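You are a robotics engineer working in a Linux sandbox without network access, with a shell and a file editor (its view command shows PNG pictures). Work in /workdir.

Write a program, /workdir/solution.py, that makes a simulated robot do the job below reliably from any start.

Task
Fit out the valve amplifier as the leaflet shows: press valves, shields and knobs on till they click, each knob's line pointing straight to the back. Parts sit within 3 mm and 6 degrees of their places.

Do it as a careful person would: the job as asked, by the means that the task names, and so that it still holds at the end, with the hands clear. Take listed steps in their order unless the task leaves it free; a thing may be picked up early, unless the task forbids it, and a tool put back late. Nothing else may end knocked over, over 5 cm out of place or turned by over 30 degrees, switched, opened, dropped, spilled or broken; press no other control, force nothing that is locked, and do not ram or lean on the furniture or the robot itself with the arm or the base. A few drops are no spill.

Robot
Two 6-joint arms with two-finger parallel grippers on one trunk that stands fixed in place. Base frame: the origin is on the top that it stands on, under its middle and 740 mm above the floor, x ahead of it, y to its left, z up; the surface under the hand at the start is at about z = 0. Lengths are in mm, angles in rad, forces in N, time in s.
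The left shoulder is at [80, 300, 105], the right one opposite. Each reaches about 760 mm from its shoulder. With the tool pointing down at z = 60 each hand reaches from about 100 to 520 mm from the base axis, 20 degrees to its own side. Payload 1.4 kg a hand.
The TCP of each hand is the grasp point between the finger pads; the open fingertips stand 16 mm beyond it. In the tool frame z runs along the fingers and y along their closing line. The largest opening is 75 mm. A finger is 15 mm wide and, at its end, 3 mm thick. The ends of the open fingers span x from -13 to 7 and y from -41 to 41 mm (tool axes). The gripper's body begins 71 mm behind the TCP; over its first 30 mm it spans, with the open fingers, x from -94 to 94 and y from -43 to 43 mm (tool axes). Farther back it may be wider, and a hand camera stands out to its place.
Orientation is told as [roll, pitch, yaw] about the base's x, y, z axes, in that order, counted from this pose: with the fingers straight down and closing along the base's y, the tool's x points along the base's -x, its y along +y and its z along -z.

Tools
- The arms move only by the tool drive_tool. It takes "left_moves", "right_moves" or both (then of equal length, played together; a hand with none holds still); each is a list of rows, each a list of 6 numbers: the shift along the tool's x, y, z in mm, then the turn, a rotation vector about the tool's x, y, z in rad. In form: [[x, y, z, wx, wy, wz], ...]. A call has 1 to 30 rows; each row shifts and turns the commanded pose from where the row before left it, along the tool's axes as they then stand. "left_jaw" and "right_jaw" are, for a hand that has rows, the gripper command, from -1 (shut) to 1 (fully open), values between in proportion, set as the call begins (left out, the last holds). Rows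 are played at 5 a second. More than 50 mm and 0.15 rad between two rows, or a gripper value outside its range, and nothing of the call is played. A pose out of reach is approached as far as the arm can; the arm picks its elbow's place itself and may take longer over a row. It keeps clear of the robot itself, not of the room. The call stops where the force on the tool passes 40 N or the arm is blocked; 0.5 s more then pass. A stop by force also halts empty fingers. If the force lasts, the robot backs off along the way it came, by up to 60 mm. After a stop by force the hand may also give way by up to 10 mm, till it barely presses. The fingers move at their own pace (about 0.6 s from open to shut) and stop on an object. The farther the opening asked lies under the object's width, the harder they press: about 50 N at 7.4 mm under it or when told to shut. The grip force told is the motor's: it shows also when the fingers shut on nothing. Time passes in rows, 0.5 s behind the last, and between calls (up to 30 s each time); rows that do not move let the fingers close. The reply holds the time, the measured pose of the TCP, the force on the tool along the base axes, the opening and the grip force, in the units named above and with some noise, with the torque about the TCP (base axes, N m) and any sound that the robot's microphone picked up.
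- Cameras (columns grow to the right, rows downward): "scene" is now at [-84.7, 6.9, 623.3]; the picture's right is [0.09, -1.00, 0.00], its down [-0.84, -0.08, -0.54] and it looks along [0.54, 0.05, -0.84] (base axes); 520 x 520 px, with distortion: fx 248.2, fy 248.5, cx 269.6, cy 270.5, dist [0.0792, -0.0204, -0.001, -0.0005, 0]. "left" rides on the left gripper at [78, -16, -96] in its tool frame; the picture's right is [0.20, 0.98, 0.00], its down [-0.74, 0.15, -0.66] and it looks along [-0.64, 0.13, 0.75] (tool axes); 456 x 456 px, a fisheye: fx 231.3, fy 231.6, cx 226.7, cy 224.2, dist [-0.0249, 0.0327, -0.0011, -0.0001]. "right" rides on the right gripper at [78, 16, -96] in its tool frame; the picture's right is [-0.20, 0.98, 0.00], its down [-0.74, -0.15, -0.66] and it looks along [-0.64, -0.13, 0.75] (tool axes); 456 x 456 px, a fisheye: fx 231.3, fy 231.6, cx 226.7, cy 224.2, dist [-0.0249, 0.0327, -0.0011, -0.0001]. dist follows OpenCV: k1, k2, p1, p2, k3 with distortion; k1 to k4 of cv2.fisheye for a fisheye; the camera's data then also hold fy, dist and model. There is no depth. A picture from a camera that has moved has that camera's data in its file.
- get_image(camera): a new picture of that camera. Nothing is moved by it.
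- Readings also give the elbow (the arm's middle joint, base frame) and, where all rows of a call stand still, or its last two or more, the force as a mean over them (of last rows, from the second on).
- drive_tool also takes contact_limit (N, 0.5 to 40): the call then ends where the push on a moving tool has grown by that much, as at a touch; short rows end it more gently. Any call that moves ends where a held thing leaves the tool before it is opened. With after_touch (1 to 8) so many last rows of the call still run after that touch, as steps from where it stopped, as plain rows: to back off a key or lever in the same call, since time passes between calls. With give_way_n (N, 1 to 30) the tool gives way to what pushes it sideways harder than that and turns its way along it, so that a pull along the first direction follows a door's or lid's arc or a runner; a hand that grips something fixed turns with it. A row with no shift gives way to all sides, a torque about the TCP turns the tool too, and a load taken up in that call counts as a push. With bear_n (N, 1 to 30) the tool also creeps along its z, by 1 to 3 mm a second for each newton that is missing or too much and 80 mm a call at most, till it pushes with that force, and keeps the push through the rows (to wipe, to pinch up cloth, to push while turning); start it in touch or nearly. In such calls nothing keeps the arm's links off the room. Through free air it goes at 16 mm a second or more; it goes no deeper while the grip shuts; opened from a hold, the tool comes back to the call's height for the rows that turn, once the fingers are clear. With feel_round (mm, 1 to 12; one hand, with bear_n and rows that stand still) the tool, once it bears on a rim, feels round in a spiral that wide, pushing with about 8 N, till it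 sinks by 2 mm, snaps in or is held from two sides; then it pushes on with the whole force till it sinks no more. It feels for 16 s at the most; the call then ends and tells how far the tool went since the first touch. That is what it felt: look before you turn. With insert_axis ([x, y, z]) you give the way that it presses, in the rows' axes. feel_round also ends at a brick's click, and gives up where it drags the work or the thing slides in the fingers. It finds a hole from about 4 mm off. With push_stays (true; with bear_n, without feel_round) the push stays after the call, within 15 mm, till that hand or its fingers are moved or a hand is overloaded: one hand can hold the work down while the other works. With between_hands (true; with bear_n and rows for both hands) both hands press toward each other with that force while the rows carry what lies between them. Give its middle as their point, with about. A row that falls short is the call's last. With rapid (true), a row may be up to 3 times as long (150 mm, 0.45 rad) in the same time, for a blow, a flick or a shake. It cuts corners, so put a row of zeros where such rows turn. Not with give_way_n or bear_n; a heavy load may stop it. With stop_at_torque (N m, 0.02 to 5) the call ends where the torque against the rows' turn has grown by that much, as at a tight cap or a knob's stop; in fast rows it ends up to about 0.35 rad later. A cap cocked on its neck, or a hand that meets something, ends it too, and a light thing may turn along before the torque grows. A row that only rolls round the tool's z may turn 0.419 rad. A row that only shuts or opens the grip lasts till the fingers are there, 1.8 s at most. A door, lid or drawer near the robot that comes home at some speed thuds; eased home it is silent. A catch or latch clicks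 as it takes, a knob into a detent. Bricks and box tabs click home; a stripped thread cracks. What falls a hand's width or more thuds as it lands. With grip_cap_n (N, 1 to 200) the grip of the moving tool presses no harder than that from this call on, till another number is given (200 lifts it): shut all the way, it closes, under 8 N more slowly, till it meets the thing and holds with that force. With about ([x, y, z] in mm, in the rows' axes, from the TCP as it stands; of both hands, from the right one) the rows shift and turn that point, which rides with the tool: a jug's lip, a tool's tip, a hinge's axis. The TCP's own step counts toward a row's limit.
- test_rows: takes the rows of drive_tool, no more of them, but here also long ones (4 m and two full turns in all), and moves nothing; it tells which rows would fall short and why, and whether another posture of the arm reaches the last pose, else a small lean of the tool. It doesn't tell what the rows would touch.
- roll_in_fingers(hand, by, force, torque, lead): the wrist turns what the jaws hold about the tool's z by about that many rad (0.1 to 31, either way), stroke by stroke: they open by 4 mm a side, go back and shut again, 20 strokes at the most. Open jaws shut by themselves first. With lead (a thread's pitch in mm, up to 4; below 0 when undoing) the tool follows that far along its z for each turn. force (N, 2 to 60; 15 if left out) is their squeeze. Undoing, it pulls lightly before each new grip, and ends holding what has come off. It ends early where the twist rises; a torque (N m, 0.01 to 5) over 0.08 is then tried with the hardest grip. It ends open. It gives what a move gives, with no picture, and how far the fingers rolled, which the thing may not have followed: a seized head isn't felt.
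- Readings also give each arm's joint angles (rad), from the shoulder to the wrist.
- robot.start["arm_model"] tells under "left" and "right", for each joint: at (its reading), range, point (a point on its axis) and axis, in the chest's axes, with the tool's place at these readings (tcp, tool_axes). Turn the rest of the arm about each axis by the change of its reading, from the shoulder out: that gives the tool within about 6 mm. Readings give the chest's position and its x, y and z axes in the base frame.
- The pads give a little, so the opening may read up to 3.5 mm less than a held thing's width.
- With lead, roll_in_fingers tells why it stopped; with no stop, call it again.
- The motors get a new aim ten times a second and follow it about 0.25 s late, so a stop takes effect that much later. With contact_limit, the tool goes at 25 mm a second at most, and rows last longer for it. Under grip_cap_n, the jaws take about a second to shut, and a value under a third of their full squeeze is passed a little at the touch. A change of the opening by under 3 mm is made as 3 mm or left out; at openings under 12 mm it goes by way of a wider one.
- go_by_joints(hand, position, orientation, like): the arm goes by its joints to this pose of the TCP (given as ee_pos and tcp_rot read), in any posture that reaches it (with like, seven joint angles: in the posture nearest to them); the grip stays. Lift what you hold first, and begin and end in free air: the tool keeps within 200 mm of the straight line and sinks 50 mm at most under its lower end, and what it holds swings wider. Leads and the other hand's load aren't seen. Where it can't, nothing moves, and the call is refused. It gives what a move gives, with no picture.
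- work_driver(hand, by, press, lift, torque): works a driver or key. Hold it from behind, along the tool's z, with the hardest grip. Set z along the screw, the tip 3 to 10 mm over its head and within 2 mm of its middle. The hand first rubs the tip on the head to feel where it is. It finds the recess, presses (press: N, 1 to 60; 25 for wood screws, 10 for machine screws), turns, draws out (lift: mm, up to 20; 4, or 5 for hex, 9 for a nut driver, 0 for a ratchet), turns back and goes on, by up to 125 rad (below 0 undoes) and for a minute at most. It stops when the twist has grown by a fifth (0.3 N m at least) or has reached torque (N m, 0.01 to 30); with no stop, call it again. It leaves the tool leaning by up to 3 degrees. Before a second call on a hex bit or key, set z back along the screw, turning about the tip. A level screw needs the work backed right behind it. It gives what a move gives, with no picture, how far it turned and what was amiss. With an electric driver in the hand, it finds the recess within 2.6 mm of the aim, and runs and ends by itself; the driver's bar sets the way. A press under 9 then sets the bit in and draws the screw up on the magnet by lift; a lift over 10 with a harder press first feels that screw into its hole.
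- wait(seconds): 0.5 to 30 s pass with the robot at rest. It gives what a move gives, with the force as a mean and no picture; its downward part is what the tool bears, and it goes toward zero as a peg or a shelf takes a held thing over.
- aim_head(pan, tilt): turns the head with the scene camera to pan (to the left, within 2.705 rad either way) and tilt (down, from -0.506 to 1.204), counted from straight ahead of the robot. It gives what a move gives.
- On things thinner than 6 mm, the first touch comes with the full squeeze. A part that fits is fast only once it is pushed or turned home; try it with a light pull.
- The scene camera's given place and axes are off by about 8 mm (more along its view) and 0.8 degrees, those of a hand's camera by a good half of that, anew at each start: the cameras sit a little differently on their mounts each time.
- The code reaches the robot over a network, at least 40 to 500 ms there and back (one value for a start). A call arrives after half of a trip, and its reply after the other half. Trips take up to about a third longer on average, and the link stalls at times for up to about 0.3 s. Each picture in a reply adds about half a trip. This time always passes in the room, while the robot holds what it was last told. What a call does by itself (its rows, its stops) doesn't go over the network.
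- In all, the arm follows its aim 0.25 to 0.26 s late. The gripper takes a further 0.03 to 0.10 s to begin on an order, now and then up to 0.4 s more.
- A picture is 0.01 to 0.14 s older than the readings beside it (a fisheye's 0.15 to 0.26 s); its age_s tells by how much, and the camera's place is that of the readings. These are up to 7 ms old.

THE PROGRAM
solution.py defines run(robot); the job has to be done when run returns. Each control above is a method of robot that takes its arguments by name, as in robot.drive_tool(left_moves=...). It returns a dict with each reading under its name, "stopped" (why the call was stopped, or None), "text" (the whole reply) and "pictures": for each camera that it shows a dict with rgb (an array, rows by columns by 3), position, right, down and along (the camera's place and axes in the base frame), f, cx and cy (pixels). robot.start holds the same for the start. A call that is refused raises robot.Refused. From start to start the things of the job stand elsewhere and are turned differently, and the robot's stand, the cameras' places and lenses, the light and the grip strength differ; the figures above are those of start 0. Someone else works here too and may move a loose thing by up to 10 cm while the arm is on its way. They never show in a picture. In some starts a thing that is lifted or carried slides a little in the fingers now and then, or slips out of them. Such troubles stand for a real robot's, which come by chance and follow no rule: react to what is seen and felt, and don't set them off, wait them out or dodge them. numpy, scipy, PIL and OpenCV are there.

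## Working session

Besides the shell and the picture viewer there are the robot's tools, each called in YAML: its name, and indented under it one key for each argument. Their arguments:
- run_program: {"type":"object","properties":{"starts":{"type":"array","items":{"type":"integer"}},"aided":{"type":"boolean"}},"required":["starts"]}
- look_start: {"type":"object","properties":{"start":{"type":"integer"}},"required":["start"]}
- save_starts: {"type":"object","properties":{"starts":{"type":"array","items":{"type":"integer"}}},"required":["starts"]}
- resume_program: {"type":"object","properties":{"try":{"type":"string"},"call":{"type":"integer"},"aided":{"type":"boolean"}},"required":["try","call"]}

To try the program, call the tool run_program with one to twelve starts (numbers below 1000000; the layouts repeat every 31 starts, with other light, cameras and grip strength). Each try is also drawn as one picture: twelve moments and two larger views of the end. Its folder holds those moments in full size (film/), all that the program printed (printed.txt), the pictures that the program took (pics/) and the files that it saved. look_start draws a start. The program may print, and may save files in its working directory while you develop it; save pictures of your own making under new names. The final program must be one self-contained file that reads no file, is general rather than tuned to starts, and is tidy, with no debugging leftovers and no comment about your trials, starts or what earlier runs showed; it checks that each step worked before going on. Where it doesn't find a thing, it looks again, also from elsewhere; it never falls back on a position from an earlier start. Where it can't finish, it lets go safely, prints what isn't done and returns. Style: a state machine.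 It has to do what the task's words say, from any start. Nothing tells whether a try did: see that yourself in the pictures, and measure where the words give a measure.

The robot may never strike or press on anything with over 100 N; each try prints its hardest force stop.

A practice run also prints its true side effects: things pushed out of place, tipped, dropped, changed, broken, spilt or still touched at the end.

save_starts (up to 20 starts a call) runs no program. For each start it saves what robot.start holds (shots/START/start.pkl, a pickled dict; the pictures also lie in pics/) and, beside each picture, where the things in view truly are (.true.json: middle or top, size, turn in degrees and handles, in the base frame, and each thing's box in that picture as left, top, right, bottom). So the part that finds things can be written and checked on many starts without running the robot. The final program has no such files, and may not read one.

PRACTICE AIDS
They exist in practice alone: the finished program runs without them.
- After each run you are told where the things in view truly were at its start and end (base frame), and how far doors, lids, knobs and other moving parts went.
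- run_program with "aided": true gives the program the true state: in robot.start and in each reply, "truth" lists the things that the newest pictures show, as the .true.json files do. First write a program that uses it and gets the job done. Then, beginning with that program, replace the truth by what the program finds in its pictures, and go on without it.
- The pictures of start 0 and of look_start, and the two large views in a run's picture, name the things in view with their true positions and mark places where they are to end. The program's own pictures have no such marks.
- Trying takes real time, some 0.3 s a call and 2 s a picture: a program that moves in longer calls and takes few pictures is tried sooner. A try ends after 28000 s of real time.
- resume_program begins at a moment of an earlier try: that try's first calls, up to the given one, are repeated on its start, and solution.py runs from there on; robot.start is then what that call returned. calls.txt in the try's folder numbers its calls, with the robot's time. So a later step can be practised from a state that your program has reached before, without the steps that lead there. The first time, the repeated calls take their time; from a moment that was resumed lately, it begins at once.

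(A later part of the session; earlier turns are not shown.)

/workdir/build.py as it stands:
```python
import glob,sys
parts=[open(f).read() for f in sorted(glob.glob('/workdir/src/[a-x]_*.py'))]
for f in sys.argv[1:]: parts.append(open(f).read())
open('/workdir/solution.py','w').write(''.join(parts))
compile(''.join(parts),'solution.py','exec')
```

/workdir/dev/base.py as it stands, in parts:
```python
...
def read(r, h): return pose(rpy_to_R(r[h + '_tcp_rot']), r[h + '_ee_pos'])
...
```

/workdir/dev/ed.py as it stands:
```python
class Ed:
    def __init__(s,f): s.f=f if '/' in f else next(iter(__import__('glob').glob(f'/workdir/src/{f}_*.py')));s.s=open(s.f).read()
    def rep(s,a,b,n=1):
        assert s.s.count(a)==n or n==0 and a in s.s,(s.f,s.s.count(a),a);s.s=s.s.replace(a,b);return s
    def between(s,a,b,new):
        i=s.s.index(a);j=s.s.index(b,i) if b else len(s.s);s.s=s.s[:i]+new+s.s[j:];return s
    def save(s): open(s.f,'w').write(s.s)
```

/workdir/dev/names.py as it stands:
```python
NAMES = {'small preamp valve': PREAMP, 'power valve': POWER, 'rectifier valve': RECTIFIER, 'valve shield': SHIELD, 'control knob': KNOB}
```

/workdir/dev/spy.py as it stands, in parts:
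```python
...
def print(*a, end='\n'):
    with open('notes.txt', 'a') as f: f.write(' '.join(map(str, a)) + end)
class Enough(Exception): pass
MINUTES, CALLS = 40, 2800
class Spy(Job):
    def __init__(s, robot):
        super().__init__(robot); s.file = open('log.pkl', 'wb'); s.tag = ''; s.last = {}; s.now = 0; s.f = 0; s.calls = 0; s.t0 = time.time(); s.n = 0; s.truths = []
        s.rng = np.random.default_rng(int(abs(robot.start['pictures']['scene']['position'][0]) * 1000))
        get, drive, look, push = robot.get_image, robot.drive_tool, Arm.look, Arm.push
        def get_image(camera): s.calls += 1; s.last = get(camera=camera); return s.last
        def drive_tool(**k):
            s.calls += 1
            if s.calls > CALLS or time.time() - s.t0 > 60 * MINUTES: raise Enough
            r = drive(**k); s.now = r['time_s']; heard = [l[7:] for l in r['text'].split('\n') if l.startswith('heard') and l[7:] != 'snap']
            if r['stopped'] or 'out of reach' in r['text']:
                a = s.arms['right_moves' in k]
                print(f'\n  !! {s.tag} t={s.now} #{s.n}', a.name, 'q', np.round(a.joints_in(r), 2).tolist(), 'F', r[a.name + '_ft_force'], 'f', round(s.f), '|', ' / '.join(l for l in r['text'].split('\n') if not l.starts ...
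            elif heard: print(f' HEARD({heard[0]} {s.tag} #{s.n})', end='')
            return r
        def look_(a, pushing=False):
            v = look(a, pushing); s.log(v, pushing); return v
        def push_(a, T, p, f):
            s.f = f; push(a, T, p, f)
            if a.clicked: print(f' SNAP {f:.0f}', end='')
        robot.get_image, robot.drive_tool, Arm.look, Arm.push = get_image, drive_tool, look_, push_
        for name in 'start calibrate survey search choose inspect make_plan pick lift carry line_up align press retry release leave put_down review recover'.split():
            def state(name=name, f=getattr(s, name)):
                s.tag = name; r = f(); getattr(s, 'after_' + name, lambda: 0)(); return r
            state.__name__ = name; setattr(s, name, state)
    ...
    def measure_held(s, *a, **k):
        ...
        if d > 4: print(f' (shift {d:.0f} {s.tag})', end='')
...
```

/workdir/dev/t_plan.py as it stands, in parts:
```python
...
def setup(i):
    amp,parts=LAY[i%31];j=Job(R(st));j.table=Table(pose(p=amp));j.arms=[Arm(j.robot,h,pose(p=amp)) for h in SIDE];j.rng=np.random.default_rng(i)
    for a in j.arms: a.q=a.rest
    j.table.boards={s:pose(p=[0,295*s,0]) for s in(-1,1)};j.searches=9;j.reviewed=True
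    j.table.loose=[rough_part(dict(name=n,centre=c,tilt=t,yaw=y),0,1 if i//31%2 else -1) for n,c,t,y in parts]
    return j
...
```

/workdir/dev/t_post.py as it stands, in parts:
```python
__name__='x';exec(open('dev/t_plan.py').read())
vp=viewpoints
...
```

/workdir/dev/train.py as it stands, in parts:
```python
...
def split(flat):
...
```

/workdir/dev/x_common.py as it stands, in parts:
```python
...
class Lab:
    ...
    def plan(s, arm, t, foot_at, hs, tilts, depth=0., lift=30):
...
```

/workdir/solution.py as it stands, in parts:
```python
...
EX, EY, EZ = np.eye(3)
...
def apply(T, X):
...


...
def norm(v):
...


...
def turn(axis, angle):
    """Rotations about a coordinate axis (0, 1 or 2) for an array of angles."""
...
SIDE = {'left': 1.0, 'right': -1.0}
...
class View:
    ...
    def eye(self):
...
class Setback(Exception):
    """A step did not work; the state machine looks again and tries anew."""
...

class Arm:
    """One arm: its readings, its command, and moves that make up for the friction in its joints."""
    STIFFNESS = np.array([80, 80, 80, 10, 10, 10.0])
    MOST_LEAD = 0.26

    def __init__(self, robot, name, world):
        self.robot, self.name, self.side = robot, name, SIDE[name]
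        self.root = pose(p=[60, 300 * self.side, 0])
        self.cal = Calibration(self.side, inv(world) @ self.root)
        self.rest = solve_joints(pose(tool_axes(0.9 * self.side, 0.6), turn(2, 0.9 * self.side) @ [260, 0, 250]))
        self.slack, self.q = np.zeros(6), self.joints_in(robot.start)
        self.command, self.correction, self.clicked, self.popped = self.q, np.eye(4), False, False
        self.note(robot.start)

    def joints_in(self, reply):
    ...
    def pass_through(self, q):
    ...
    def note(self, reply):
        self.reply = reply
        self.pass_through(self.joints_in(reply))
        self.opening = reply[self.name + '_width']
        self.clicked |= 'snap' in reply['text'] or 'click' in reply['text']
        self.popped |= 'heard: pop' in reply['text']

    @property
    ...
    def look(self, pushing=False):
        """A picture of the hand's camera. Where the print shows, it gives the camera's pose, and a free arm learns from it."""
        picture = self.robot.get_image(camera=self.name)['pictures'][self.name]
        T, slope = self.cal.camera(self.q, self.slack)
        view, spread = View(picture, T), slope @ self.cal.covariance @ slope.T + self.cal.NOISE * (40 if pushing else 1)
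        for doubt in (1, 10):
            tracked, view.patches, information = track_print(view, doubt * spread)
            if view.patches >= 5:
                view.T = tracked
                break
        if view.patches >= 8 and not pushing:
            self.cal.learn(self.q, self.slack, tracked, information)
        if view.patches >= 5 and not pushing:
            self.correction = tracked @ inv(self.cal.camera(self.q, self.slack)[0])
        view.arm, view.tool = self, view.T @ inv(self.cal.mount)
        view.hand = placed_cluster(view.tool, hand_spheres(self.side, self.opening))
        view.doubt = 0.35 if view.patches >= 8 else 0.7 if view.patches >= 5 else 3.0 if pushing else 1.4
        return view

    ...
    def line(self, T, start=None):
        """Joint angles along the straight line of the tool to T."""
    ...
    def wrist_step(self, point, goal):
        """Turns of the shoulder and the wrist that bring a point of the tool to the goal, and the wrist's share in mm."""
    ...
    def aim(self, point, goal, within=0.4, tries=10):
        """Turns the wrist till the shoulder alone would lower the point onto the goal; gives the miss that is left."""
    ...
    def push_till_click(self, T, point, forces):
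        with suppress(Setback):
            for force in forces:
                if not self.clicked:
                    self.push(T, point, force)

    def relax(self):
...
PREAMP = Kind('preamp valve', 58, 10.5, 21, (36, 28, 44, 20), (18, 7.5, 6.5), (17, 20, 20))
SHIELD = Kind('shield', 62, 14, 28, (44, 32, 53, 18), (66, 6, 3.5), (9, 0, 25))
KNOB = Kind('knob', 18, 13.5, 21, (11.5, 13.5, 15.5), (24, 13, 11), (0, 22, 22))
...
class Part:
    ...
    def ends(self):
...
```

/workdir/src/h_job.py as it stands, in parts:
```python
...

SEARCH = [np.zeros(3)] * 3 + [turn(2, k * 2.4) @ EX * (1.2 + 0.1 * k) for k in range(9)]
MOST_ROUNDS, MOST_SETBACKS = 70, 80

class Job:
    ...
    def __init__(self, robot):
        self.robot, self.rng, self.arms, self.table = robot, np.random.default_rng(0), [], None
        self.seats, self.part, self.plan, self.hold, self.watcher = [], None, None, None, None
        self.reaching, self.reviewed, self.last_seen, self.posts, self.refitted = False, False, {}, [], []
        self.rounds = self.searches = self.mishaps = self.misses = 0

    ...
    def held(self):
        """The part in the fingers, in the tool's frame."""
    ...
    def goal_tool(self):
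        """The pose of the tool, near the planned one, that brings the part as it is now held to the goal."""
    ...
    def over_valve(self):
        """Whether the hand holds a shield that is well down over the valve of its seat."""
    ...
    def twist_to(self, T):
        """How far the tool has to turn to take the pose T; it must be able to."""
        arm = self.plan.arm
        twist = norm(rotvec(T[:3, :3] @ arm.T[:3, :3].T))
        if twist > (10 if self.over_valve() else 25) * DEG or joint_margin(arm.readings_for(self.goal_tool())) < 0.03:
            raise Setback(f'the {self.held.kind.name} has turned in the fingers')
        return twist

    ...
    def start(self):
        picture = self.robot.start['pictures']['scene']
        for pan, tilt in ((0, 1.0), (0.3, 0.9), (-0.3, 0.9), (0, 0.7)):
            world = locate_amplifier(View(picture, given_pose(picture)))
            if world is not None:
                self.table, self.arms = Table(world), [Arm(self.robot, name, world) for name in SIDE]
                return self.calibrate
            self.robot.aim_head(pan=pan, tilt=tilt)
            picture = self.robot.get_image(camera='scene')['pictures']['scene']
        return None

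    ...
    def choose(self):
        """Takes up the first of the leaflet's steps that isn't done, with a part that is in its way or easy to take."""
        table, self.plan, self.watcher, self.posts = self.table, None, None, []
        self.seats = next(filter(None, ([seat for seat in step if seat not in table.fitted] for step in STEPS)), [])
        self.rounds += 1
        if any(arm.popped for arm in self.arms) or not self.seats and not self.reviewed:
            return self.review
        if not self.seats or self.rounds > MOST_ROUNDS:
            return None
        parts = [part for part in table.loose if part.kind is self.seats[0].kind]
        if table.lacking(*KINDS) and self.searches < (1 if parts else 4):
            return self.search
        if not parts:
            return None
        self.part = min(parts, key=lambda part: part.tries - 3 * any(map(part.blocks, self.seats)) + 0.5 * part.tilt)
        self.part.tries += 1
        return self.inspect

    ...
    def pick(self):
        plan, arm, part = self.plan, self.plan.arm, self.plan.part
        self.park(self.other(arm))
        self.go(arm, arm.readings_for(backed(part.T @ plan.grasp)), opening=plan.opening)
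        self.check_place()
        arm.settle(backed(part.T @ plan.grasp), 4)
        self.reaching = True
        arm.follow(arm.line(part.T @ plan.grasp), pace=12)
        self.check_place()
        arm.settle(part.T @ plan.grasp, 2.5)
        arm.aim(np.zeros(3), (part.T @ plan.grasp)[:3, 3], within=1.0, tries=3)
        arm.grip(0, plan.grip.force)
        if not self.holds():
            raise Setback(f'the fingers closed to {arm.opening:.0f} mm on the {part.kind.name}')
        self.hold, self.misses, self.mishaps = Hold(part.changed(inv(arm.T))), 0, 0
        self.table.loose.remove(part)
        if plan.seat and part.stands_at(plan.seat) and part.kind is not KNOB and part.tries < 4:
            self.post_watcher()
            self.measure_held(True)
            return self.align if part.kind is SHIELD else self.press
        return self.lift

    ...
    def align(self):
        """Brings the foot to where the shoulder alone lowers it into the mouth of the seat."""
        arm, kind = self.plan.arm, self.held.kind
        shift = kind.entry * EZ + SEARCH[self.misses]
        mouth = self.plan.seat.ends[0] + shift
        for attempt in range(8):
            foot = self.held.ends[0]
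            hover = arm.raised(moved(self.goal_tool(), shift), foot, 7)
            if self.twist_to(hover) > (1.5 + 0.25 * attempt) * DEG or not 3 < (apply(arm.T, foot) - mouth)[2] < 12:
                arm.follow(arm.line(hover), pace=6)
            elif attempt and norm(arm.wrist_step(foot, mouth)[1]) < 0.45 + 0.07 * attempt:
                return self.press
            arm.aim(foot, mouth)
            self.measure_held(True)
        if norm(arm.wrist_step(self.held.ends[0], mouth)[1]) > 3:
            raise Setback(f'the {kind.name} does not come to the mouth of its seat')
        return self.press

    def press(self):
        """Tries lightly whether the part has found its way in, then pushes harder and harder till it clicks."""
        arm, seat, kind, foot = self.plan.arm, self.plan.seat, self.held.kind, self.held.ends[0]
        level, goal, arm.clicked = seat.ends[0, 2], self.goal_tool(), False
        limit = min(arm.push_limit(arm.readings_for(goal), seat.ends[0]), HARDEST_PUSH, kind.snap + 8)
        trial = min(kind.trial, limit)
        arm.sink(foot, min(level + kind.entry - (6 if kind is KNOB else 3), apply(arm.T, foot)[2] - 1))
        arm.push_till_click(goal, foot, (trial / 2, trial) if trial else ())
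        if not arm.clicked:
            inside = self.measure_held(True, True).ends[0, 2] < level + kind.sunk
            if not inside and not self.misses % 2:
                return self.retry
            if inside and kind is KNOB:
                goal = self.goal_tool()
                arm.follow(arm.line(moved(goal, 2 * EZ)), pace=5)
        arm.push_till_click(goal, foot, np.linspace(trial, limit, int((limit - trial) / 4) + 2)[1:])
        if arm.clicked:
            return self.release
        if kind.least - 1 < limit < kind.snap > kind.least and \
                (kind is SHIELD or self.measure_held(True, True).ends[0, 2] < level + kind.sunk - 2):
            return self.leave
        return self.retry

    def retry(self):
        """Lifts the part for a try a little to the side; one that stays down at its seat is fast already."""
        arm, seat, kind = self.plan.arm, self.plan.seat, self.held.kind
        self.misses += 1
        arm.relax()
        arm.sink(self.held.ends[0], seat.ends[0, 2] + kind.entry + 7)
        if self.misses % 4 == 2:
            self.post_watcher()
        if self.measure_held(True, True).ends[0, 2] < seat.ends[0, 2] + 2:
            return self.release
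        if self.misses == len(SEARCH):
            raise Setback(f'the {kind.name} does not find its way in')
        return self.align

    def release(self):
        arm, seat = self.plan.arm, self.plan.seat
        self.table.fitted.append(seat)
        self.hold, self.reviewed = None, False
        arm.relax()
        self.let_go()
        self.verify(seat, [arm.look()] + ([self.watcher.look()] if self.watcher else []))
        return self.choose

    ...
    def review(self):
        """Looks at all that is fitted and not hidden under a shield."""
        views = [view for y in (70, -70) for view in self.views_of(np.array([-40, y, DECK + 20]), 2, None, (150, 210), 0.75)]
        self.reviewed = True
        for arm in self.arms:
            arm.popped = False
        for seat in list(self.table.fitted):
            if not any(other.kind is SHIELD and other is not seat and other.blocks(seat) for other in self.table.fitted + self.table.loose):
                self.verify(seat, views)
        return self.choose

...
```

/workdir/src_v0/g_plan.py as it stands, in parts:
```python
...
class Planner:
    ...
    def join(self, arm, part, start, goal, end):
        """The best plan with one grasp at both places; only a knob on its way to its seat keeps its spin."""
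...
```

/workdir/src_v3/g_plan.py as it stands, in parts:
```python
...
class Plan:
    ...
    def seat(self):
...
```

```bash
cd /workdir; python3 - <<'E'
exec(open('dev/ed.py').read())
d=Ed('d')
d.rep('''class Arm:
    """One arm: its readings''','''class Ear:
    """What the microphone has picked up; any reply may tell of it."""
    clicked = popped = False

    def listen(self, reply):
        self.clicked |= 'heard: snap' in reply['text'] or 'heard: click' in reply['text']
        self.popped |= 'heard: pop' in reply['text']
        return reply


class Arm:
    """One arm: its readings''')
d.rep('''    def __init__(self, robot, name, world):
        self.robot, self.name, self.side = robot, name, SIDE[name]''','''    def __init__(self, robot, ear, name, world):
        self.robot, self.ear, self.name, self.side = robot, ear, name, SIDE[name]''')
d.rep("self.command, self.correction, self.clicked, self.popped = self.q, np.eye(4), False, False","self.command, self.correction = self.q, np.eye(4)")
d.rep('''        self.reply = reply
        self.pass_through(self.joints_in(reply))
        self.opening = reply[self.name + '_width']
        self.clicked |= 'snap' in reply['text'] or 'click' in reply['text']
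        self.popped |= 'heard: pop' in reply['text']
''','''        self.pass_through(self.joints_in(self.ear.listen(reply)))
        self.opening = reply[self.name + '_width']
''')
d.rep("picture = self.robot.get_image(camera=self.name)['pictures'][self.name]","picture = self.ear.listen(self.robot.get_image(camera=self.name))['pictures'][self.name]")
d.rep("if not self.clicked:","if not self.ear.clicked:")
d.save()
h=Ed('h')
h.rep('''SEARCH = [np.zeros(3)] * 3 + [turn(2, k * 2.4) @ EX * (1.2 + 0.1 * k) for k in range(9)]
''','''SPIRAL = [np.zeros(3)] + [turn(2, k * 2.4) @ EX * 0.72 * np.sqrt(k + 2.5) for k in range(15)]
SEARCH = SPIRAL[:1] * 2 + SPIRAL[:10]
''')
h.rep("self.robot, self.rng, self.arms, self.table = robot, np.random.default_rng(0), [], None","self.robot, self.ear, self.rng, self.arms, self.table = robot, Ear(), np.random.default_rng(0), [], None")
h.rep("Arm(self.robot, name, world)","Arm(self.robot, self.ear, name, world)")
h.rep("any(arm.popped for arm in self.arms) or","self.ear.popped or")
h.rep('''        self.reviewed = True
        for arm in self.arms:
            arm.popped = False
''','''        self.reviewed, self.ear.popped = True, False
''')
h.rep("(10 if self.over_valve() else 25)","(16 if self.over_valve() else 25)")
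h.rep('''            self.measure_held(True)
            return self.align if part.kind is SHIELD else self.press
''','''            on_rim = self.measure_held(True).ends[0, 2] > plan.seat.ends[0, 2] + part.kind.sunk - 1
            return self.align if part.kind is SHIELD and on_rim else self.press
''')
h.rep('''            elif attempt and norm(arm.wrist_step(foot, mouth)[1]) < 0.45 + 0.07 * attempt:
                return self.press
            arm.aim(foot, mouth)
            self.measure_held(True)
        if norm(arm.wrist_step(self.held.ends[0], mouth)[1]) > 3:
            raise Setback(f'the {kind.name} does not come to the mouth of its seat')
        return self.press
''','''            elif attempt and norm(arm.wrist_step(foot, mouth)[1]) < (1.5 if kind is SHIELD else 0.45) + 0.07 * attempt:
                break
            arm.aim(foot, mouth, tries=4 if kind is SHIELD else 10)
            self.measure_held(True)
        if norm(arm.wrist_step(self.held.ends[0], mouth)[1]) > 3:
            raise Setback(f'the {kind.name} does not come to the mouth of its seat')
        return self.feel if kind is SHIELD else self.press

    def feel(self):
        """Lowers a shield lightly at one spot after another, till it sinks past the rim of its socket."""
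        arm, foot, home = self.plan.arm, self.held.ends[0], self.plan.seat.ends[0]
        rim = home[2] + SHIELD.entry - 0.5
        for shift in SPIRAL:
            arm.aim(foot, home + SHIELD.entry * EZ + shift, tries=4)
            arm.sink(foot, home[2] - 2)
            rim = max(rim, reached := apply(arm.T, foot)[2])
            if reached < rim - 2.8:
                return self.press
            arm.sink(foot, rim + 5)
        return self.retry
''')
h.rep("level, goal, arm.clicked = seat.ends[0, 2], self.goal_tool(), False","level, goal, self.ear.clicked = seat.ends[0, 2], self.goal_tool(), False")
h.rep('''        if not arm.clicked:
            inside''','''        if not self.ear.clicked:
            inside''')
h.rep("if not inside and not self.misses % 2:","if not inside and not self.ear.clicked and not self.misses % 2:")
h.rep('''        if arm.clicked:
            return self.release
        if kind.least - 1 < limit < kind.snap > kind.least and \\
                (kind is SHIELD or self.measure_held(True, True).ends[0, 2] < level + kind.sunk - 2):
            return self.leave
        return self.retry
''','''        weak = kind.least - 1 < limit < kind.snap > kind.least
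        stands = not self.ear.clicked and weak and (kind is SHIELD or self.measure_held(True, True).ends[0, 2] < level + kind.sunk - 2)
        return self.release if self.ear.clicked else self.leave if stands else self.retry
''')
h.rep('''        arm.relax()
        arm.sink(self.held.ends[0], seat.ends[0, 2] + kind.entry + 7)
        if self.misses % 4 == 2:
''','''        arm.relax()
        if self.ear.clicked:
            return self.release
        arm.sink(self.held.ends[0], seat.ends[0, 2] + kind.entry + 7)
        if self.misses % 4 == 2 or kind is SHIELD:
''')
h.rep("if self.misses == len(SEARCH):","if self.misses == (3 if kind is SHIELD else len(SEARCH)):")
h.rep("        self.hold, self.reviewed = None, False\n","        self.hold, self.reviewed, self.ear.clicked = None, False, False\n")
h.rep("        rim = home[2] + SHIELD.entry - 0.5\n","        rim, self.ear.clicked = home[2] + SHIELD.entry - 0.5, False\n")
h.rep("self.hold, self.reviewed, self.ear.clicked = None, False, False","self.hold, self.reviewed = None, False")
h.save()
e=Ed('e');e.rep("(66, 6, 3.5)","(66, 6, 4.5)");e.save()
s=Ed('dev/spy.py')
s.rep("if a.clicked:","if s.ear.clicked:")
s.rep("line_up align press","line_up align feel press")
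s.rep("def get_image(camera): s.calls += 1; s.last = get(camera=camera); return s.last","""def get_image(camera):
            s.calls += 1; s.last = get(camera=camera)
            if 'heard' in s.last['text']: print(' EYE', [l for l in s.last['text'].split('\\n') if 'heard' in l], end='')
            return s.last
        sink = Arm.sink
        def sink_(a, p, h):
            down = h < apply(a.T, p)[2]; before = apply(a.T, p); sink(a, p, h)
            if s.tag == 'feel' and down: x = apply(a.T, p) - s.plan.seat.ends[0]; print(f' f({x[0]:.1f},{x[1]:.1f},{x[2]:.1f})', end='')
        Arm.sink = sink_""")
s.save()
t=Ed('dev/t_plan.py');t.rep("Arm(j.robot,h,","Arm(j.robot,j.ear,h,");t.save()
E
grep -n "reply\b" src/h_job.py src/g_plan.py | head; grep -rh "heard" runs/024_start32/calls.txt | head -3; python3 build.py dev/names.py dev/spy.py; python3 -c "
import ast;ast.parse(open('solution.py').read())"; python3 dev/t_plan.py 12; grep -n "heard" -r runs/0[01]*/printed.txt | head -5
```

```text
12: preL(l22@-105 rest90) preL(l15@60) shiL(r24@68 weak13) 13 legs 15 17s
runs/010_start22/printed.txt:24:push 24 p [-0.62  0.33 -3.41] [0.13 0.38 0.11] F [-0.55  0.29 20.84] lead [-1. 83. 70. 10. -6.  6.] w 35.1 33.4  ['heard: snap']
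runs/010_start22/printed.txt:74:push 16 p [-4.19  0.29 -5.57] [ 0.23  1.02 -0.46] F [-1.43 -1.56 16.18] lead [  5.  59.  78. 156.   3.  12.] w 19.5 30.7  ['heard: snap']
runs/010_start22/printed.txt:103:push 28 p [ -2.27  -2.69 -19.53] [-2.02  1.51 -0.48] F [ 0.4  -0.94 22.96] lead [  2. 104.  61.   5.  42.  13.] w 26.5 32.9  ['heard: snap', 'stops so far: 1, the hardest at 44 N']
runs/017_start22/printed.txt:47:push 24 foot [-1.9  0.1 -3.9] tilt 0.6 true-est [1.6 0.1 3.9] 1 F [ 1.68 -1.37 21.55] ['heard: snap']
runs/017_start22/printed.txt:65:push 16 foot [-4.3  0.7 -4. ] tilt 1.4 true-est [ 3.7 -0.3  4. ] 0 F [ 0.55 -0.1  14.3 ] ['heard: snap']
```

```bash
cd /workdir; python3 - <<'E'
exec(open('dev/ed.py').read())
d=Ed('d')
d.rep('''        self.clicked |= 'heard: snap' in reply['text'] or 'heard: click' in reply['text']
        self.popped |= 'heard: pop' in reply['text']
''','''        heard = ' '.join(line for line in reply['text'].splitlines() if line.startswith('heard'))
        self.clicked |= 'snap' in heard or 'click' in heard
        self.popped |= 'pop' in heard
''');d.save()
s=Ed('dev/spy.py');s.rep("MINUTES, CALLS = 40, 2800","MINUTES, CALLS = 45, 2800");s.save()
E
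python3 build.py dev/names.py dev/spy.py; python3 -m pyflakes solution.py 2>/dev/null | head
```

```text
(no output)
```

run_program:
  starts: [62,64,65,66,68,69,72,77,78,85,88,91]
  aided: true

```text
start 62: the program ran to its end; ended at 3323 s after 1861 calls; force stops 0; side effects: va knob is still touched; picture: runs/025_start62/film.png
truly, at the start (base frame, mm): small preamp valve middle [259.0, 407.0, 39.0], turned -89.0 degrees; small preamp valve middle [260.0, 345.0, 39.0], turned -89.0 degrees; small preamp valve middle [262.0, 283.0, 39.0], turned -89.0 degrees; valve shield middle [358.0, -158.0, 23.0], turned 143.0 degrees; valve shield middle [325.0, -257.0, 23.0], turned -138.0 degrees; valve shield middle [325.0, -337.0, 23.0], turned -178.0 degrees; power valve middle [330.0, 346.0, 53.0], turned -89.0 degrees; power valve middle [331.0, 284.0, 53.0], turned -89.0 degrees; rectifier valve middle [329.0, 408.0, 55.0], turned -89.0 degrees; control knob middle [255.0, -176.0, 18.0], turned -90.0 degrees; control knob middle [255.0, -222.0, 18.0], turned -90.0 degrees; control knob middle [181.0, -280.0, 12.0], turned -76.0 degrees; control knob middle [255.0, -314.0, 18.0], turned -90.0 degrees; red patch plug middle [444.0, -365.0, 7.0], turned -90.0 degrees; valve board middle [288.0, 346.0, 11.0], turned -89.0 degrees; red patch plug middle [444.0, -405.0, 7.0], turned -90.0 degrees
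truly, at the end (base frame, mm): small preamp valve middle [285.0, 105.0, 92.0], turned -102.0 degrees; valve shield middle [285.0, -5.0, 87.0], turned 173.0 degrees; valve shield middle [285.0, 50.0, 87.0], turned -163.0 degrees; valve shield middle [285.0, 105.0, 87.0], turned -179.0 degrees; power valve middle [341.0, -5.0, 98.0], turned 131.0 degrees; power valve middle [341.0, 50.0, 98.0], turned -169.0 degrees; rectifier valve middle [341.0, 106.0, 100.0], turned 142.0 degrees; control knob middle [225.0, 155.0, 66.0], turned -91.0 degrees; control knob middle [225.0, 15.0, 66.0], turned -91.0 degrees; control knob middle [227.0, -56.0, 80.0], turned 81.0 degrees; control knob middle [225.0, 85.0, 66.0], turned -90.0 degrees; valve amplifier chassis middle [285.0, 50.0, 56.0], turned -90.0 degrees; knob board middle [285.0, -245.0, 5.0], turned -90.0 degrees; valve board middle [289.0, 347.0, 11.0], turned -89.0 degrees; amplifier leaflet middle [595.0, 26.0, 133.0], turned -90.0 degrees; red patch lead middle [329.0, -385.0, 3.0]

start 64: the program ran to its end; ended at 2852 s after 1632 calls; force stops 1, the hardest at 40 N; side effects: none; picture: runs/025_start64/film.png
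truly, at the start (base frame, mm): small preamp valve middle [173.0, 257.0, 19.0], turned 44.0 degrees; small preamp valve middle [211.0, 194.0, 39.0], turned -90.0 degrees; small preamp valve middle [211.0, 132.0, 39.0], turned -90.0 degrees; valve shield middle [294.0, -288.0, 14.0], turned 84.0 degrees; valve shield middle [317.0, -406.0, 23.0], turned 108.0 degrees; valve shield middle [286.0, -467.0, 23.0], turned -126.0 degrees; power valve middle [281.0, 193.0, 53.0], turned -90.0 degrees; power valve middle [281.0, 131.0, 53.0], turned -90.0 degrees; rectifier valve middle [281.0, 255.0, 55.0], turned -90.0 degrees; control knob middle [206.0, -463.0, 18.0], turned 5.0 degrees; control knob middle [264.0, -362.0, 18.0], turned -152.0 degrees; control knob middle [206.0, -417.0, 18.0], turned -93.0 degrees; control knob middle [119.0, -450.0, 9.0], turned -162.0 degrees; valve board middle [239.0, 193.0, 11.0], turned -90.0 degrees; knob board middle [237.0, -395.0, 5.0], turned -93.0 degrees; amplifier leaflet middle [545.0, -100.0, 133.0], turned -90.0 degrees
truly, at the end (base frame, mm): small preamp valve middle [235.0, -45.0, 84.0], turned 112.0 degrees; valve shield middle [235.0, -100.0, 87.0], turned -122.0 degrees; valve shield middle [235.0, -155.0, 87.0], turned -174.0 degrees; valve shield middle [235.0, -45.0, 87.0], turned -133.0 degrees; power valve middle [291.0, -155.0, 98.0], turned -50.0 degrees; power valve middle [291.0, -100.0, 98.0], turned -161.0 degrees; rectifier valve middle [291.0, -45.0, 100.0], turned 112.0 degrees; control knob middle [175.0, -135.0, 66.0], turned -92.0 degrees; control knob middle [175.0, 5.0, 66.0], turned -89.0 degrees; control knob middle [175.0, -65.0, 66.0], turned -90.0 degrees; control knob middle [175.0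, -205.0, 66.0], turned -88.0 degrees; red patch lead middle [279.0, -535.0, 3.0]; knob board middle [237.0, -395.0, 5.0], turned -92.0 degrees; blue patch lead middle [279.0, -605.0, 3.0]; red patch plug middle [394.0, -515.0, 7.0], turned -90.0 degrees; red patch plug middle [394.0, -555.0, 7.0], turned -90.0 degrees

start 65: the program ran to its end; ended at 3673 s after 2021 calls; force stops 0; side effects: none; picture: runs/025_start65/film.png
truly, at the start (base frame, mm): small preamp valve middle [142.0, 427.0, 10.0], turned 1.0 degrees; small preamp valve middle [257.0, 345.0, 39.0], turned -90.0 degrees; small preamp valve middle [257.0, 283.0, 39.0], turned -90.0 degrees; valve shield middle [354.0, -155.0, 23.0], turned -126.0 degrees; valve shield middle [358.0, -239.0, 23.0], turned 111.0 degrees; valve shield middle [369.0, -328.0, 22.0], turned -50.0 degrees; power valve middle [327.0, 345.0, 53.0], turned -90.0 degrees; power valve middle [327.0, 283.0, 53.0], turned -90.0 degrees; rectifier valve middle [327.0, 407.0, 55.0], turned -90.0 degrees; control knob middle [240.0, -218.0, 18.0], turned 153.0 degrees; control knob middle [308.0, -253.0, 18.0], turned 154.0 degrees; control knob middle [255.0, -268.0, 18.0], turned -90.0 degrees; control knob middle [255.0, -314.0, 18.0], turned -90.0 degrees; red patch plug middle [444.0, -365.0, 7.0], turned -90.0 degrees; valve board middle [285.0, 345.0, 11.0], turned -90.0 degrees; red patch plug middle [444.0, -405.0, 7.0], turned -90.0 degrees
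truly, at the end (base frame, mm): small preamp valve middle [285.0, -5.0, 84.0], turned -91.0 degrees; small preamp valve middle [316.0, 77.0, 64.0], turned -76.0 degrees; valve shield middle [285.0, 105.0, 87.0], turned -145.0 degrees; valve shield middle [285.0, 50.0, 87.0], turned -171.0 degrees; valve shield middle [284.0, 20.0, 68.0], turned -80.0 degrees; power valve middle [341.0, -5.0, 98.0], turned 149.0 degrees; power valve middle [341.0, 51.0, 98.0], turned 170.0 degrees; rectifier valve middle [341.0, 105.0, 100.0], turned 121.0 degrees; control knob middle [242.0, -218.0, 18.0], turned 153.0 degrees; control knob middle [310.0, -253.0, 18.0], turned 154.0 degrees; control knob middle [257.0, -268.0, 18.0], turned -90.0 degrees; control knob middle [257.0, -314.0, 18.0], turned -90.0 degrees; valve amplifier chassis middle [285.0, 50.0, 56.0], turned -90.0 degrees; knob board middle [287.0, -245.0, 5.0], turned -90.0 degrees; blue patch lead middle [329.0, -455.0, 3.0]; red patch lead middle [329.0, -385.0, 3.0]

start 66: the program ran to its end; ended at 2147 s after 1375 calls; force stops 0; side effects: none; picture: runs/025_start66/film.png
truly, at the start (base frame, mm): small preamp valve middle [250.0, 304.0, 39.0], turned -91.0 degrees; small preamp valve middle [248.0, 242.0, 39.0], turned -91.0 degrees; small preamp valve middle [210.0, 329.0, 19.0], turned 40.0 degrees; valve shield middle [312.0, -273.0, 23.0], turned -171.0 degrees; valve shield middle [440.0, -351.0, 14.0], turned -170.0 degrees; valve shield middle [327.0, -407.0, 40.0], turned -90.0 degrees; power valve middle [318.0, 241.0, 53.0], turned -91.0 degrees; power valve middle [316.0, 179.0, 53.0], turned -91.0 degrees; rectifier valve middle [319.0, 303.0, 55.0], turned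 -91.0 degrees; control knob middle [255.0, -276.0, 18.0], turned -90.0 degrees; control knob middle [255.0, -322.0, 18.0], turned -90.0 degrees; control knob middle [309.0, -321.0, 18.0], turned -101.0 degrees; control knob middle [197.0, -399.0, 15.0], turned 61.0 degrees; knob board middle [285.0, -345.0, 5.0], turned -90.0 degrees; valve board middle [276.0, 242.0, 11.0], turned -91.0 degrees; red patch plug middle [444.0, -465.0, 7.0], turned -90.0 degrees
truly, at the end (base frame, mm): valve shield middle [285.0, -105.0, 87.0], turned -154.0 degrees; valve shield middle [285.0, -50.0, 87.0], turned 56.0 degrees; valve shield middle [285.0, 5.0, 87.0], turned -90.0 degrees; power valve middle [341.0, -50.0, 98.0], turned -162.0 degrees; power valve middle [341.0, -105.0, 98.0], turned 148.0 degrees; rectifier valve middle [341.0, 5.0, 100.0], turned 129.0 degrees; control knob middle [225.0, -85.0, 66.0], turned -92.0 degrees; control knob middle [225.0, -15.0, 66.0], turned -91.0 degrees; control knob middle [225.0, 55.0, 66.0], turned -90.0 degrees; control knob middle [225.0, -155.0, 66.0], turned -87.0 degrees; red patch lead middle [329.0, -485.0, 3.0]; blue patch lead middle [329.0, -555.0, 3.0]; knob board middle [285.0, -345.0, 5.0], turned -90.0 degrees; red patch plug middle [444.0, -505.0, 7.0], turned -90.0 degrees; blue patch plug middle [444.0, -535.0, 7.0], turned -90.0 degrees; red patch plug middle [444.0, -465.0, 7.0], turned -90.0 degrees

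start 68: the program ran to its end; ended at 2443 s after 1231 calls; force stops 0; side effects: none; picture: runs/025_start68/film.png
truly, at the start (base frame, mm): small preamp valve middle [257.0, 307.0, 39.0], turned -90.0 degrees; small preamp valve middle [257.0, 245.0, 39.0], turned -90.0 degrees; small preamp valve middle [215.0, 293.0, 19.0], turned 25.0 degrees; valve shield middle [354.0, -303.0, 23.0], turned 42.0 degrees; valve shield middle [122.0, -520.0, 14.0], turned -134.0 degrees; valve shield middle [339.0, -411.0, 23.0], turned 62.0 degrees; power valve middle [327.0, 245.0, 53.0], turned -90.0 degrees; power valve middle [327.0, 183.0, 53.0], turned -90.0 degrees; rectifier valve middle [327.0, 307.0, 55.0], turned -90.0 degrees; control knob middle [252.0, -277.0, 18.0], turned -90.0 degrees; control knob middle [288.0, -324.0, 18.0], turned 152.0 degrees; control knob middle [212.0, -394.0, 18.0], turned -95.0 degrees; control knob middle [252.0, -415.0, 18.0], turned -90.0 degrees; valve board middle [285.0, 245.0, 11.0], turned -90.0 degrees; knob board middle [282.0, -346.0, 5.0], turned -90.0 degrees; red patch plug middle [444.0, -465.0, 7.0], turned -90.0 degrees
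truly, at the end (base frame, mm): small preamp valve middle [285.0, 5.0, 85.0], turned 130.0 degrees; valve shield middle [285.0, -50.0, 87.0], turned 177.0 degrees; valve shield middle [285.0, -105.0, 87.0], turned -57.0 degrees; valve shield middle [285.0, 5.0, 87.0], turned -172.0 degrees; power valve middle [341.0, -105.0, 98.0], turned -60.0 degrees; power valve middle [341.0, -50.0, 98.0], turned 169.0 degrees; rectifier valve middle [341.0, 5.0, 100.0], turned 141.0 degrees; control knob middle [225.0, -15.0, 66.0], turned -90.0 degrees; control knob middle [225.0, -85.0, 66.0], turned -91.0 degrees; control knob middle [225.0, -155.0, 66.0], turned -89.0 degrees; control knob middle [225.0, 55.0, 66.0], turned -90.0 degrees; red patch lead middle [329.0, -485.0, 3.0]; blue patch lead middle [329.0, -555.0, 3.0]; knob board middle [282.0, -346.0, 5.0], turned -90.0 degrees; red patch plug middle [444.0, -505.0, 7.0], turned -90.0 degrees; blue patch plug middle [444.0, -535.0, 7.0], turned -90.0 degrees

start 69: the program ran to its end; ended at 2163 s after 1302 calls; force stops 0; side effects: none; picture: runs/025_start69/film.png
truly, at the start (base frame, mm): small preamp valve middle [151.0, 333.0, 10.0], turned -4.0 degrees; small preamp valve middle [257.0, 245.0, 39.0], turned -90.0 degrees; small preamp valve middle [257.0, 183.0, 39.0], turned -90.0 degrees; valve shield middle [331.0, -314.0, 23.0], turned 40.0 degrees; valve shield middle [398.0, -257.0, 14.0], turned -6.0 degrees; valve shield middle [301.0, -426.0, 23.0], turned 20.0 degrees; power valve middle [327.0, 245.0, 53.0], turned -90.0 degrees; power valve middle [327.0, 183.0, 53.0], turned -90.0 degrees; rectifier valve middle [327.0, 307.0, 55.0], turned -90.0 degrees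; control knob middle [255.0, -276.0, 18.0], turned -90.0 degrees; control knob middle [174.0, -423.0, 9.0], turned -56.0 degrees; control knob middle [241.0, -412.0, 18.0], turned -13.0 degrees; control knob middle [305.0, -379.0, 18.0], turned -80.0 degrees; valve board middle [285.0, 245.0, 11.0], turned -90.0 degrees; knob board middle [285.0, -345.0, 5.0], turned -90.0 degrees; red patch plug middle [444.0, -465.0, 7.0], turned -90.0 degrees
truly, at the end (base frame, mm): valve shield middle [285.0, -50.0, 87.0], turned 154.0 degrees; valve shield middle [285.0, -105.0, 87.0], turned 137.0 degrees; valve shield middle [285.0, 5.0, 87.0], turned -172.0 degrees; power valve middle [341.0, -50.0, 98.0], turned 180.0 degrees; power valve middle [341.0, -105.0, 98.0], turned -170.0 degrees; rectifier valve middle [341.0, 5.0, 100.0], turned 141.0 degrees; control knob middle [225.0, -85.0, 66.0], turned -90.0 degrees; control knob middle [225.0, -15.0, 66.0], turned -90.0 degrees; control knob middle [225.0, -155.0, 66.0], turned -91.0 degrees; control knob middle [225.0, 55.0, 66.0], turned -90.0 degrees; red patch lead middle [329.0, -485.0, 3.0]; blue patch lead middle [329.0, -555.0, 3.0]; knob board middle [285.0, -342.0, 5.0], turned -90.0 degrees; red patch plug middle [444.0, -505.0, 7.0], turned -90.0 degrees; blue patch plug middle [444.0, -535.0, 7.0], turned -90.0 degrees; red patch plug middle [444.0, -465.0, 7.0], turned -90.0 degrees

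start 72: the program ran to its end; ended at 2213 s after 1144 calls; force stops 1, the hardest at 40 N; side effects: none; picture: runs/025_start72/film.png
truly, at the start (base frame, mm): small preamp valve middle [257.0, 307.0, 39.0], turned -90.0 degrees; small preamp valve middle [257.0, 245.0, 39.0], turned -90.0 degrees; small preamp valve middle [131.0, 302.0, 10.0], turned -169.0 degrees; valve shield middle [335.0, -278.0, 23.0], turned -84.0 degrees; valve shield middle [327.0, -345.0, 40.0], turned -90.0 degrees; valve shield middle [374.0, -398.0, 21.0], turned -58.0 degrees; power valve middle [327.0, 245.0, 53.0], turned -90.0 degrees; power valve middle [199.0, 257.0, 22.0], turned -173.0 degrees; rectifier valve middle [327.0, 307.0, 55.0], turned -90.0 degrees; control knob middle [255.0, -276.0, 18.0], turned -90.0 degrees; control knob middle [280.0, -322.0, 18.0], turned -61.0 degrees; control knob middle [255.0, -368.0, 18.0], turned -90.0 degrees; valve board middle [285.0, 245.0, 11.0], turned -90.0 degrees; knob board middle [285.0, -345.0, 5.0], turned -90.0 degrees; red patch plug middle [444.0, -465.0, 7.0], turned -90.0 degrees; red patch lead middle [329.0, -485.0, 3.0]
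truly, at the end (base frame, mm): valve shield middle [285.0, -50.0, 87.0], turned -107.0 degrees; valve shield middle [285.0, 5.0, 87.0], turned -100.0 degrees; valve shield middle [285.0, -105.0, 87.0], turned -137.0 degrees; power valve middle [341.0, -105.0, 98.0], turned -150.0 degrees; power valve middle [341.0, -50.0, 98.0], turned 80.0 degrees; rectifier valve middle [341.0, 5.0, 100.0], turned 141.0 degrees; control knob middle [225.0, 55.0, 66.0], turned -90.0 degrees; control knob middle [225.0, -85.0, 66.0], turned -91.0 degrees; control knob middle [225.0, -155.0, 66.0], turned -89.0 degrees; control knob middle [225.0, -15.0, 66.0], turned -90.0 degrees; red patch lead middle [329.0, -485.0, 3.0]; blue patch lead middle [329.0, -555.0, 3.0]; knob board middle [285.0, -345.0, 5.0], turned -90.0 degrees; red patch plug middle [444.0, -505.0, 7.0], turned -90.0 degrees; blue patch plug middle [444.0, -535.0, 7.0], turned -90.0 degrees; red patch plug middle [444.0, -465.0, 7.0], turned -90.0 degrees

start 77: the program ran to its end; ended at 2591 s after 1711 calls; force stops 0; side effects: none; picture: runs/025_start77/film.png
truly, at the start (base frame, mm): small preamp valve middle [257.0, 357.0, 39.0], turned -90.0 degrees; small preamp valve middle [257.0, 295.0, 39.0], turned -90.0 degrees; valve shield middle [412.0, -364.0, 14.0], turned -2.0 degrees; valve shield middle [354.0, -292.0, 23.0], turned -44.0 degrees; valve shield middle [327.0, -357.0, 40.0], turned -90.0 degrees; power valve middle [327.0, 295.0, 53.0], turned -90.0 degrees; power valve middle [327.0, 233.0, 53.0], turned -90.0 degrees; rectifier valve middle [327.0, 357.0, 55.0], turned -90.0 degrees; control knob middle [255.0, -226.0, 18.0], turned -90.0 degrees;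 control knob middle [255.0, -272.0, 18.0], turned -90.0 degrees; control knob middle [197.0, -365.0, 15.0], turned -146.0 degrees; control knob middle [303.0, -289.0, 18.0], turned 118.0 degrees; valve board middle [285.0, 295.0, 11.0], turned -90.0 degrees; knob board middle [285.0, -295.0, 5.0], turned -90.0 degrees; red patch plug middle [444.0, -415.0, 7.0], turned -90.0 degrees; red patch lead middle [329.0, -435.0, 3.0]
truly, at the end (base frame, mm): small preamp valve middle [285.0, -55.0, 84.0], turned -90.0 degrees; small preamp valve middle [286.0, 1.0, 85.0], turned -100.0 degrees; small preamp valve middle [285.0, 55.0, 85.0], turned -116.0 degrees; valve shield middle [285.0, -55.0, 87.0], turned 75.0 degrees; valve shield middle [285.0, 0.0, 87.0], turned -119.0 degrees; valve shield middle [285.0, 55.0, 87.0], turned -70.0 degrees; power valve middle [341.0, 0.0, 98.0], turned 180.0 degrees; power valve middle [341.0, -55.0, 98.0], turned 130.0 degrees; rectifier valve middle [341.0, 55.0, 100.0], turned 121.0 degrees; control knob middle [225.0, 105.0, 66.0], turned -91.0 degrees; control knob middle [225.0, 35.0, 66.0], turned -90.0 degrees; control knob middle [225.0, -105.0, 66.0], turned -89.0 degrees; control knob middle [225.0, -35.0, 66.0], turned -89.0 degrees; blue patch lead middle [329.0, -505.0, 3.0]; red patch lead middle [329.0, -435.0, 3.0]; valve board middle [285.0, 295.0, 11.0], turned -90.0 degrees

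start 78: the program ran to its end; ended at 2151 s after 1252 calls; force stops 1, the hardest at 40 N; side effects: none; picture: runs/025_start78/film.png
truly, at the start (base frame, mm): small preamp valve middle [259.0, 350.0, 39.0], turned -91.0 degrees; small preamp valve middle [258.0, 288.0, 39.0], turned -91.0 degrees; small preamp valve middle [257.0, 226.0, 39.0], turned -91.0 degrees; valve shield middle [375.0, -194.0, 18.0], turned 63.0 degrees; valve shield middle [355.0, -334.0, 23.0], turned 68.0 degrees; valve shield middle [329.0, -385.0, 23.0], turned 177.0 degrees; power valve middle [328.0, 287.0, 53.0], turned -91.0 degrees; power valve middle [327.0, 225.0, 53.0], turned -91.0 degrees; rectifier valve middle [329.0, 349.0, 55.0], turned -91.0 degrees; control knob middle [255.0, -226.0, 18.0], turned -90.0 degrees; control knob middle [312.0, -236.0, 18.0], turned 60.0 degrees; control knob middle [217.0, -346.0, 18.0], turned -128.0 degrees; control knob middle [278.0, -362.0, 18.0], turned 90.0 degrees; valve board middle [286.0, 288.0, 11.0], turned -91.0 degrees; knob board middle [285.0, -295.0, 5.0], turned -90.0 degrees; red patch plug middle [444.0, -415.0, 7.0], turned -90.0 degrees
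truly, at the end (base frame, mm): valve shield middle [285.0, -55.0, 87.0], turned 94.0 degrees; valve shield middle [285.0, 0.0, 87.0], turned -134.0 degrees; valve shield middle [285.0, 55.0, 87.0], turned 175.0 degrees; power valve middle [341.0, -55.0, 98.0], turned 169.0 degrees; power valve middle [341.0, 0.0, 98.0], turned 179.0 degrees; rectifier valve middle [341.0, 55.0, 100.0], turned 111.0 degrees; control knob middle [225.0, 35.0, 66.0], turned -91.0 degrees; control knob middle [225.0, 105.0, 66.0], turned -89.0 degrees; control knob middle [225.0, -35.0, 66.0], turned -90.0 degrees; control knob middle [225.0, -105.0, 66.0], turned -91.0 degrees; blue patch lead middle [329.0, -505.0, 3.0]; red patch lead middle [329.0, -435.0, 3.0]; blue patch plug middle [444.0, -485.0, 7.0], turned -90.0 degrees; knob board middle [284.0, -296.0, 5.0], turned -90.0 degrees; blue patch plug middle [444.0, -525.0, 7.0], turned -90.0 degrees; red patch plug middle [444.0, -455.0, 7.0], turned -90.0 degrees

start 85: the program ran to its end; ended at 2361 s after 1366 calls; force stops 0; side effects: none; picture: runs/025_start85/film.png
truly, at the start (base frame, mm): small preamp valve middle [257.0, 307.0, 39.0], turned -90.0 degrees; small preamp valve middle [148.0, 200.0, 10.0], turned -137.0 degrees; small preamp valve middle [257.0, 183.0, 39.0], turned -90.0 degrees; valve shield middle [327.0, -301.0, 23.0], turned -67.0 degrees; valve shield middle [203.0, -457.0, 14.0], turned -116.0 degrees; valve shield middle [293.0, -426.0, 23.0], turned 62.0 degrees; power valve middle [327.0, 245.0, 53.0], turned -90.0 degrees; power valve middle [327.0, 183.0, 53.0], turned -90.0 degrees; rectifier valve middle [327.0, 307.0, 55.0], turned -90.0 degrees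; control knob middle [255.0, -276.0, 18.0], turned -90.0 degrees; control knob middle [255.0, -322.0, 18.0], turned -90.0 degrees; control knob middle [266.0, -373.0, 18.0], turned 22.0 degrees; control knob middle [211.0, -381.0, 18.0], turned 99.0 degrees; valve board middle [285.0, 245.0, 11.0], turned -90.0 degrees; knob board middle [285.0, -345.0, 5.0], turned -90.0 degrees; red patch plug middle [444.0, -465.0, 7.0], turned -90.0 degrees
truly, at the end (base frame, mm): small preamp valve middle [285.0, -105.0, 84.0], turned -150.0 degrees; small preamp valve middle [285.0, 5.0, 84.0], turned 161.0 degrees; small preamp valve middle [285.0, -50.0, 84.0], turned -90.0 degrees; valve shield middle [285.0, -105.0, 87.0], turned 157.0 degrees; valve shield middle [285.0, -50.0, 87.0], turned 177.0 degrees; valve shield middle [285.0, 5.0, 87.0], turned -166.0 degrees; power valve middle [341.0, -50.0, 98.0], turned -161.0 degrees; power valve middle [341.0, -105.0, 98.0], turned -39.0 degrees; rectifier valve middle [341.0, 5.0, 100.0], turned 131.0 degrees; control knob middle [225.0, -85.0, 66.0], turned -93.0 degrees; control knob middle [225.0, -15.0, 66.0], turned -90.0 degrees; control knob middle [225.0, -155.0, 66.0], turned -90.0 degrees; control knob middle [225.0, 55.0, 66.0], turned -88.0 degrees; red patch lead middle [329.0, -485.0, 3.0]; blue patch lead middle [329.0, -555.0, 3.0]; knob board middle [286.0, -345.0, 5.0], turned -90.0 degrees

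start 88: the program ran to its end; ended at 1576 s after 1467 calls; force stops 0; side effects: none; picture: runs/025_start88/film.png
truly, at the start (base frame, mm): small preamp valve middle [130.0, 284.0, 10.0], turned 153.0 degrees; small preamp valve middle [207.0, 195.0, 39.0], turned -90.0 degrees; small preamp valve middle [207.0, 133.0, 39.0], turned -90.0 degrees; valve shield middle [252.0, -306.0, 23.0], turned 5.0 degrees; valve shield middle [431.0, -337.0, 14.0], turned -3.0 degrees; valve shield middle [251.0, -476.0, 23.0], turned 18.0 degrees; power valve middle [277.0, 195.0, 53.0], turned -90.0 degrees; power valve middle [277.0, 133.0, 53.0], turned -90.0 degrees; rectifier valve middle [277.0, 257.0, 55.0], turned -90.0 degrees; control knob middle [205.0, -326.0, 18.0], turned -90.0 degrees; control knob middle [166.0, -472.0, 18.0], turned -161.0 degrees; control knob middle [218.0, -381.0, 18.0], turned -20.0 degrees; control knob middle [118.0, -468.0, 9.0], turned -10.0 degrees; amplifier leaflet middle [542.0, -185.0, 133.0], turned -90.0 degrees; valve board middle [235.0, 195.0, 11.0], turned -90.0 degrees; knob board middle [235.0, -395.0, 5.0], turned -90.0 degrees
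truly, at the end (base frame, mm): small preamp valve middle [130.0, 284.0, 10.0], turned 153.0 degrees; small preamp valve middle [235.0, -155.0, 84.0], turned -120.0 degrees; small preamp valve middle [235.0, -100.0, 84.0], turned -90.0 degrees; valve shield middle [252.0, -306.0, 23.0], turned 5.0 degrees; valve shield middle [431.0, -337.0, 14.0], turned -3.0 degrees; valve shield middle [251.0, -476.0, 23.0], turned 18.0 degrees; power valve middle [291.0, -155.0, 98.0], turned -50.0 degrees; power valve middle [291.0, -100.0, 98.0], turned -170.0 degrees; rectifier valve middle [291.0, -45.0, 100.0], turned 121.0 degrees; control knob middle [205.0, -326.0, 18.0], turned -90.0 degrees; control knob middle [218.0, -381.0, 18.0], turned -20.0 degrees; knob board middle [235.0, -395.0, 5.0], turned -90.0 degrees; valve amplifier chassis middle [235.0, -100.0, 56.0], turned -90.0 degrees; red patch lead middle [279.0, -535.0, 3.0]; valve board middle [235.0, 196.0, 11.0], turned -90.0 degrees; red patch plug middle [394.0, -515.0, 7.0], turned -90.0 degrees

start 91: the program ran to its end; ended at 1937 s after 1064 calls; force stops 0; side effects: none; picture: runs/025_start91/film.png
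truly, at the start (base frame, mm): small preamp valve middle [257.0, 307.0, 39.0], turned -90.0 degrees; small preamp valve middle [257.0, 245.0, 39.0], turned -90.0 degrees; small preamp valve middle [155.0, 247.0, 10.0], turned -126.0 degrees; valve shield middle [340.0, -298.0, 23.0], turned 113.0 degrees; valve shield middle [379.0, -395.0, 20.0], turned -2.0 degrees; valve shield middle [327.0, -407.0, 40.0], turned -90.0 degrees; power valve middle [327.0, 245.0, 53.0], turned -90.0 degrees; power valve middle [327.0, 183.0, 53.0], turned -90.0 degrees; rectifier valve middle [327.0, 307.0, 55.0], turned -90.0 degrees; control knob middle [255.0, -276.0, 18.0], turned -90.0 degrees; control knob middle [278.0, -410.0, 18.0], turned 69.0 degrees; control knob middle [160.0, -373.0, 9.0], turned -33.0 degrees; control knob middle [188.0, -424.0, 9.0], turned -48.0 degrees; valve board middle [285.0, 245.0, 11.0], turned -90.0 degrees; blue patch lead middle [329.0, -555.0, 3.0]; red patch lead middle [329.0, -485.0, 3.0]
truly, at the end (base frame, mm): valve shield middle [285.0, -105.0, 87.0], turned -134.0 degrees; valve shield middle [285.0, -50.0, 87.0], turned -175.0 degrees; valve shield middle [285.0, 5.0, 87.0], turned -100.0 degrees; power valve middle [341.0, -105.0, 98.0], turned 140.0 degrees; power valve middle [341.0, -50.0, 98.0], turned -170.0 degrees; rectifier valve middle [341.0, 5.0, 100.0], turned 111.0 degrees; control knob middle [225.0, -15.0, 66.0], turned -90.0 degrees; control knob middle [225.0, 55.0, 66.0], turned -90.0 degrees; control knob middle [225.0, -155.0, 66.0], turned -91.0 degrees; control knob middle [225.0, -85.0, 66.0], turned -89.0 degrees; red patch lead middle [329.0, -485.0, 3.0]; blue patch lead middle [329.0, -555.0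, 3.0]; knob board middle [285.0, -345.0, 5.0], turned -90.0 degrees; red patch plug middle [444.0, -505.0, 7.0], turned -90.0 degrees; blue patch plug middle [444.0, -535.0, 7.0], turned -90.0 degrees; red patch plug middle [444.0, -465.0, 7.0], turned -90.0 degrees
```

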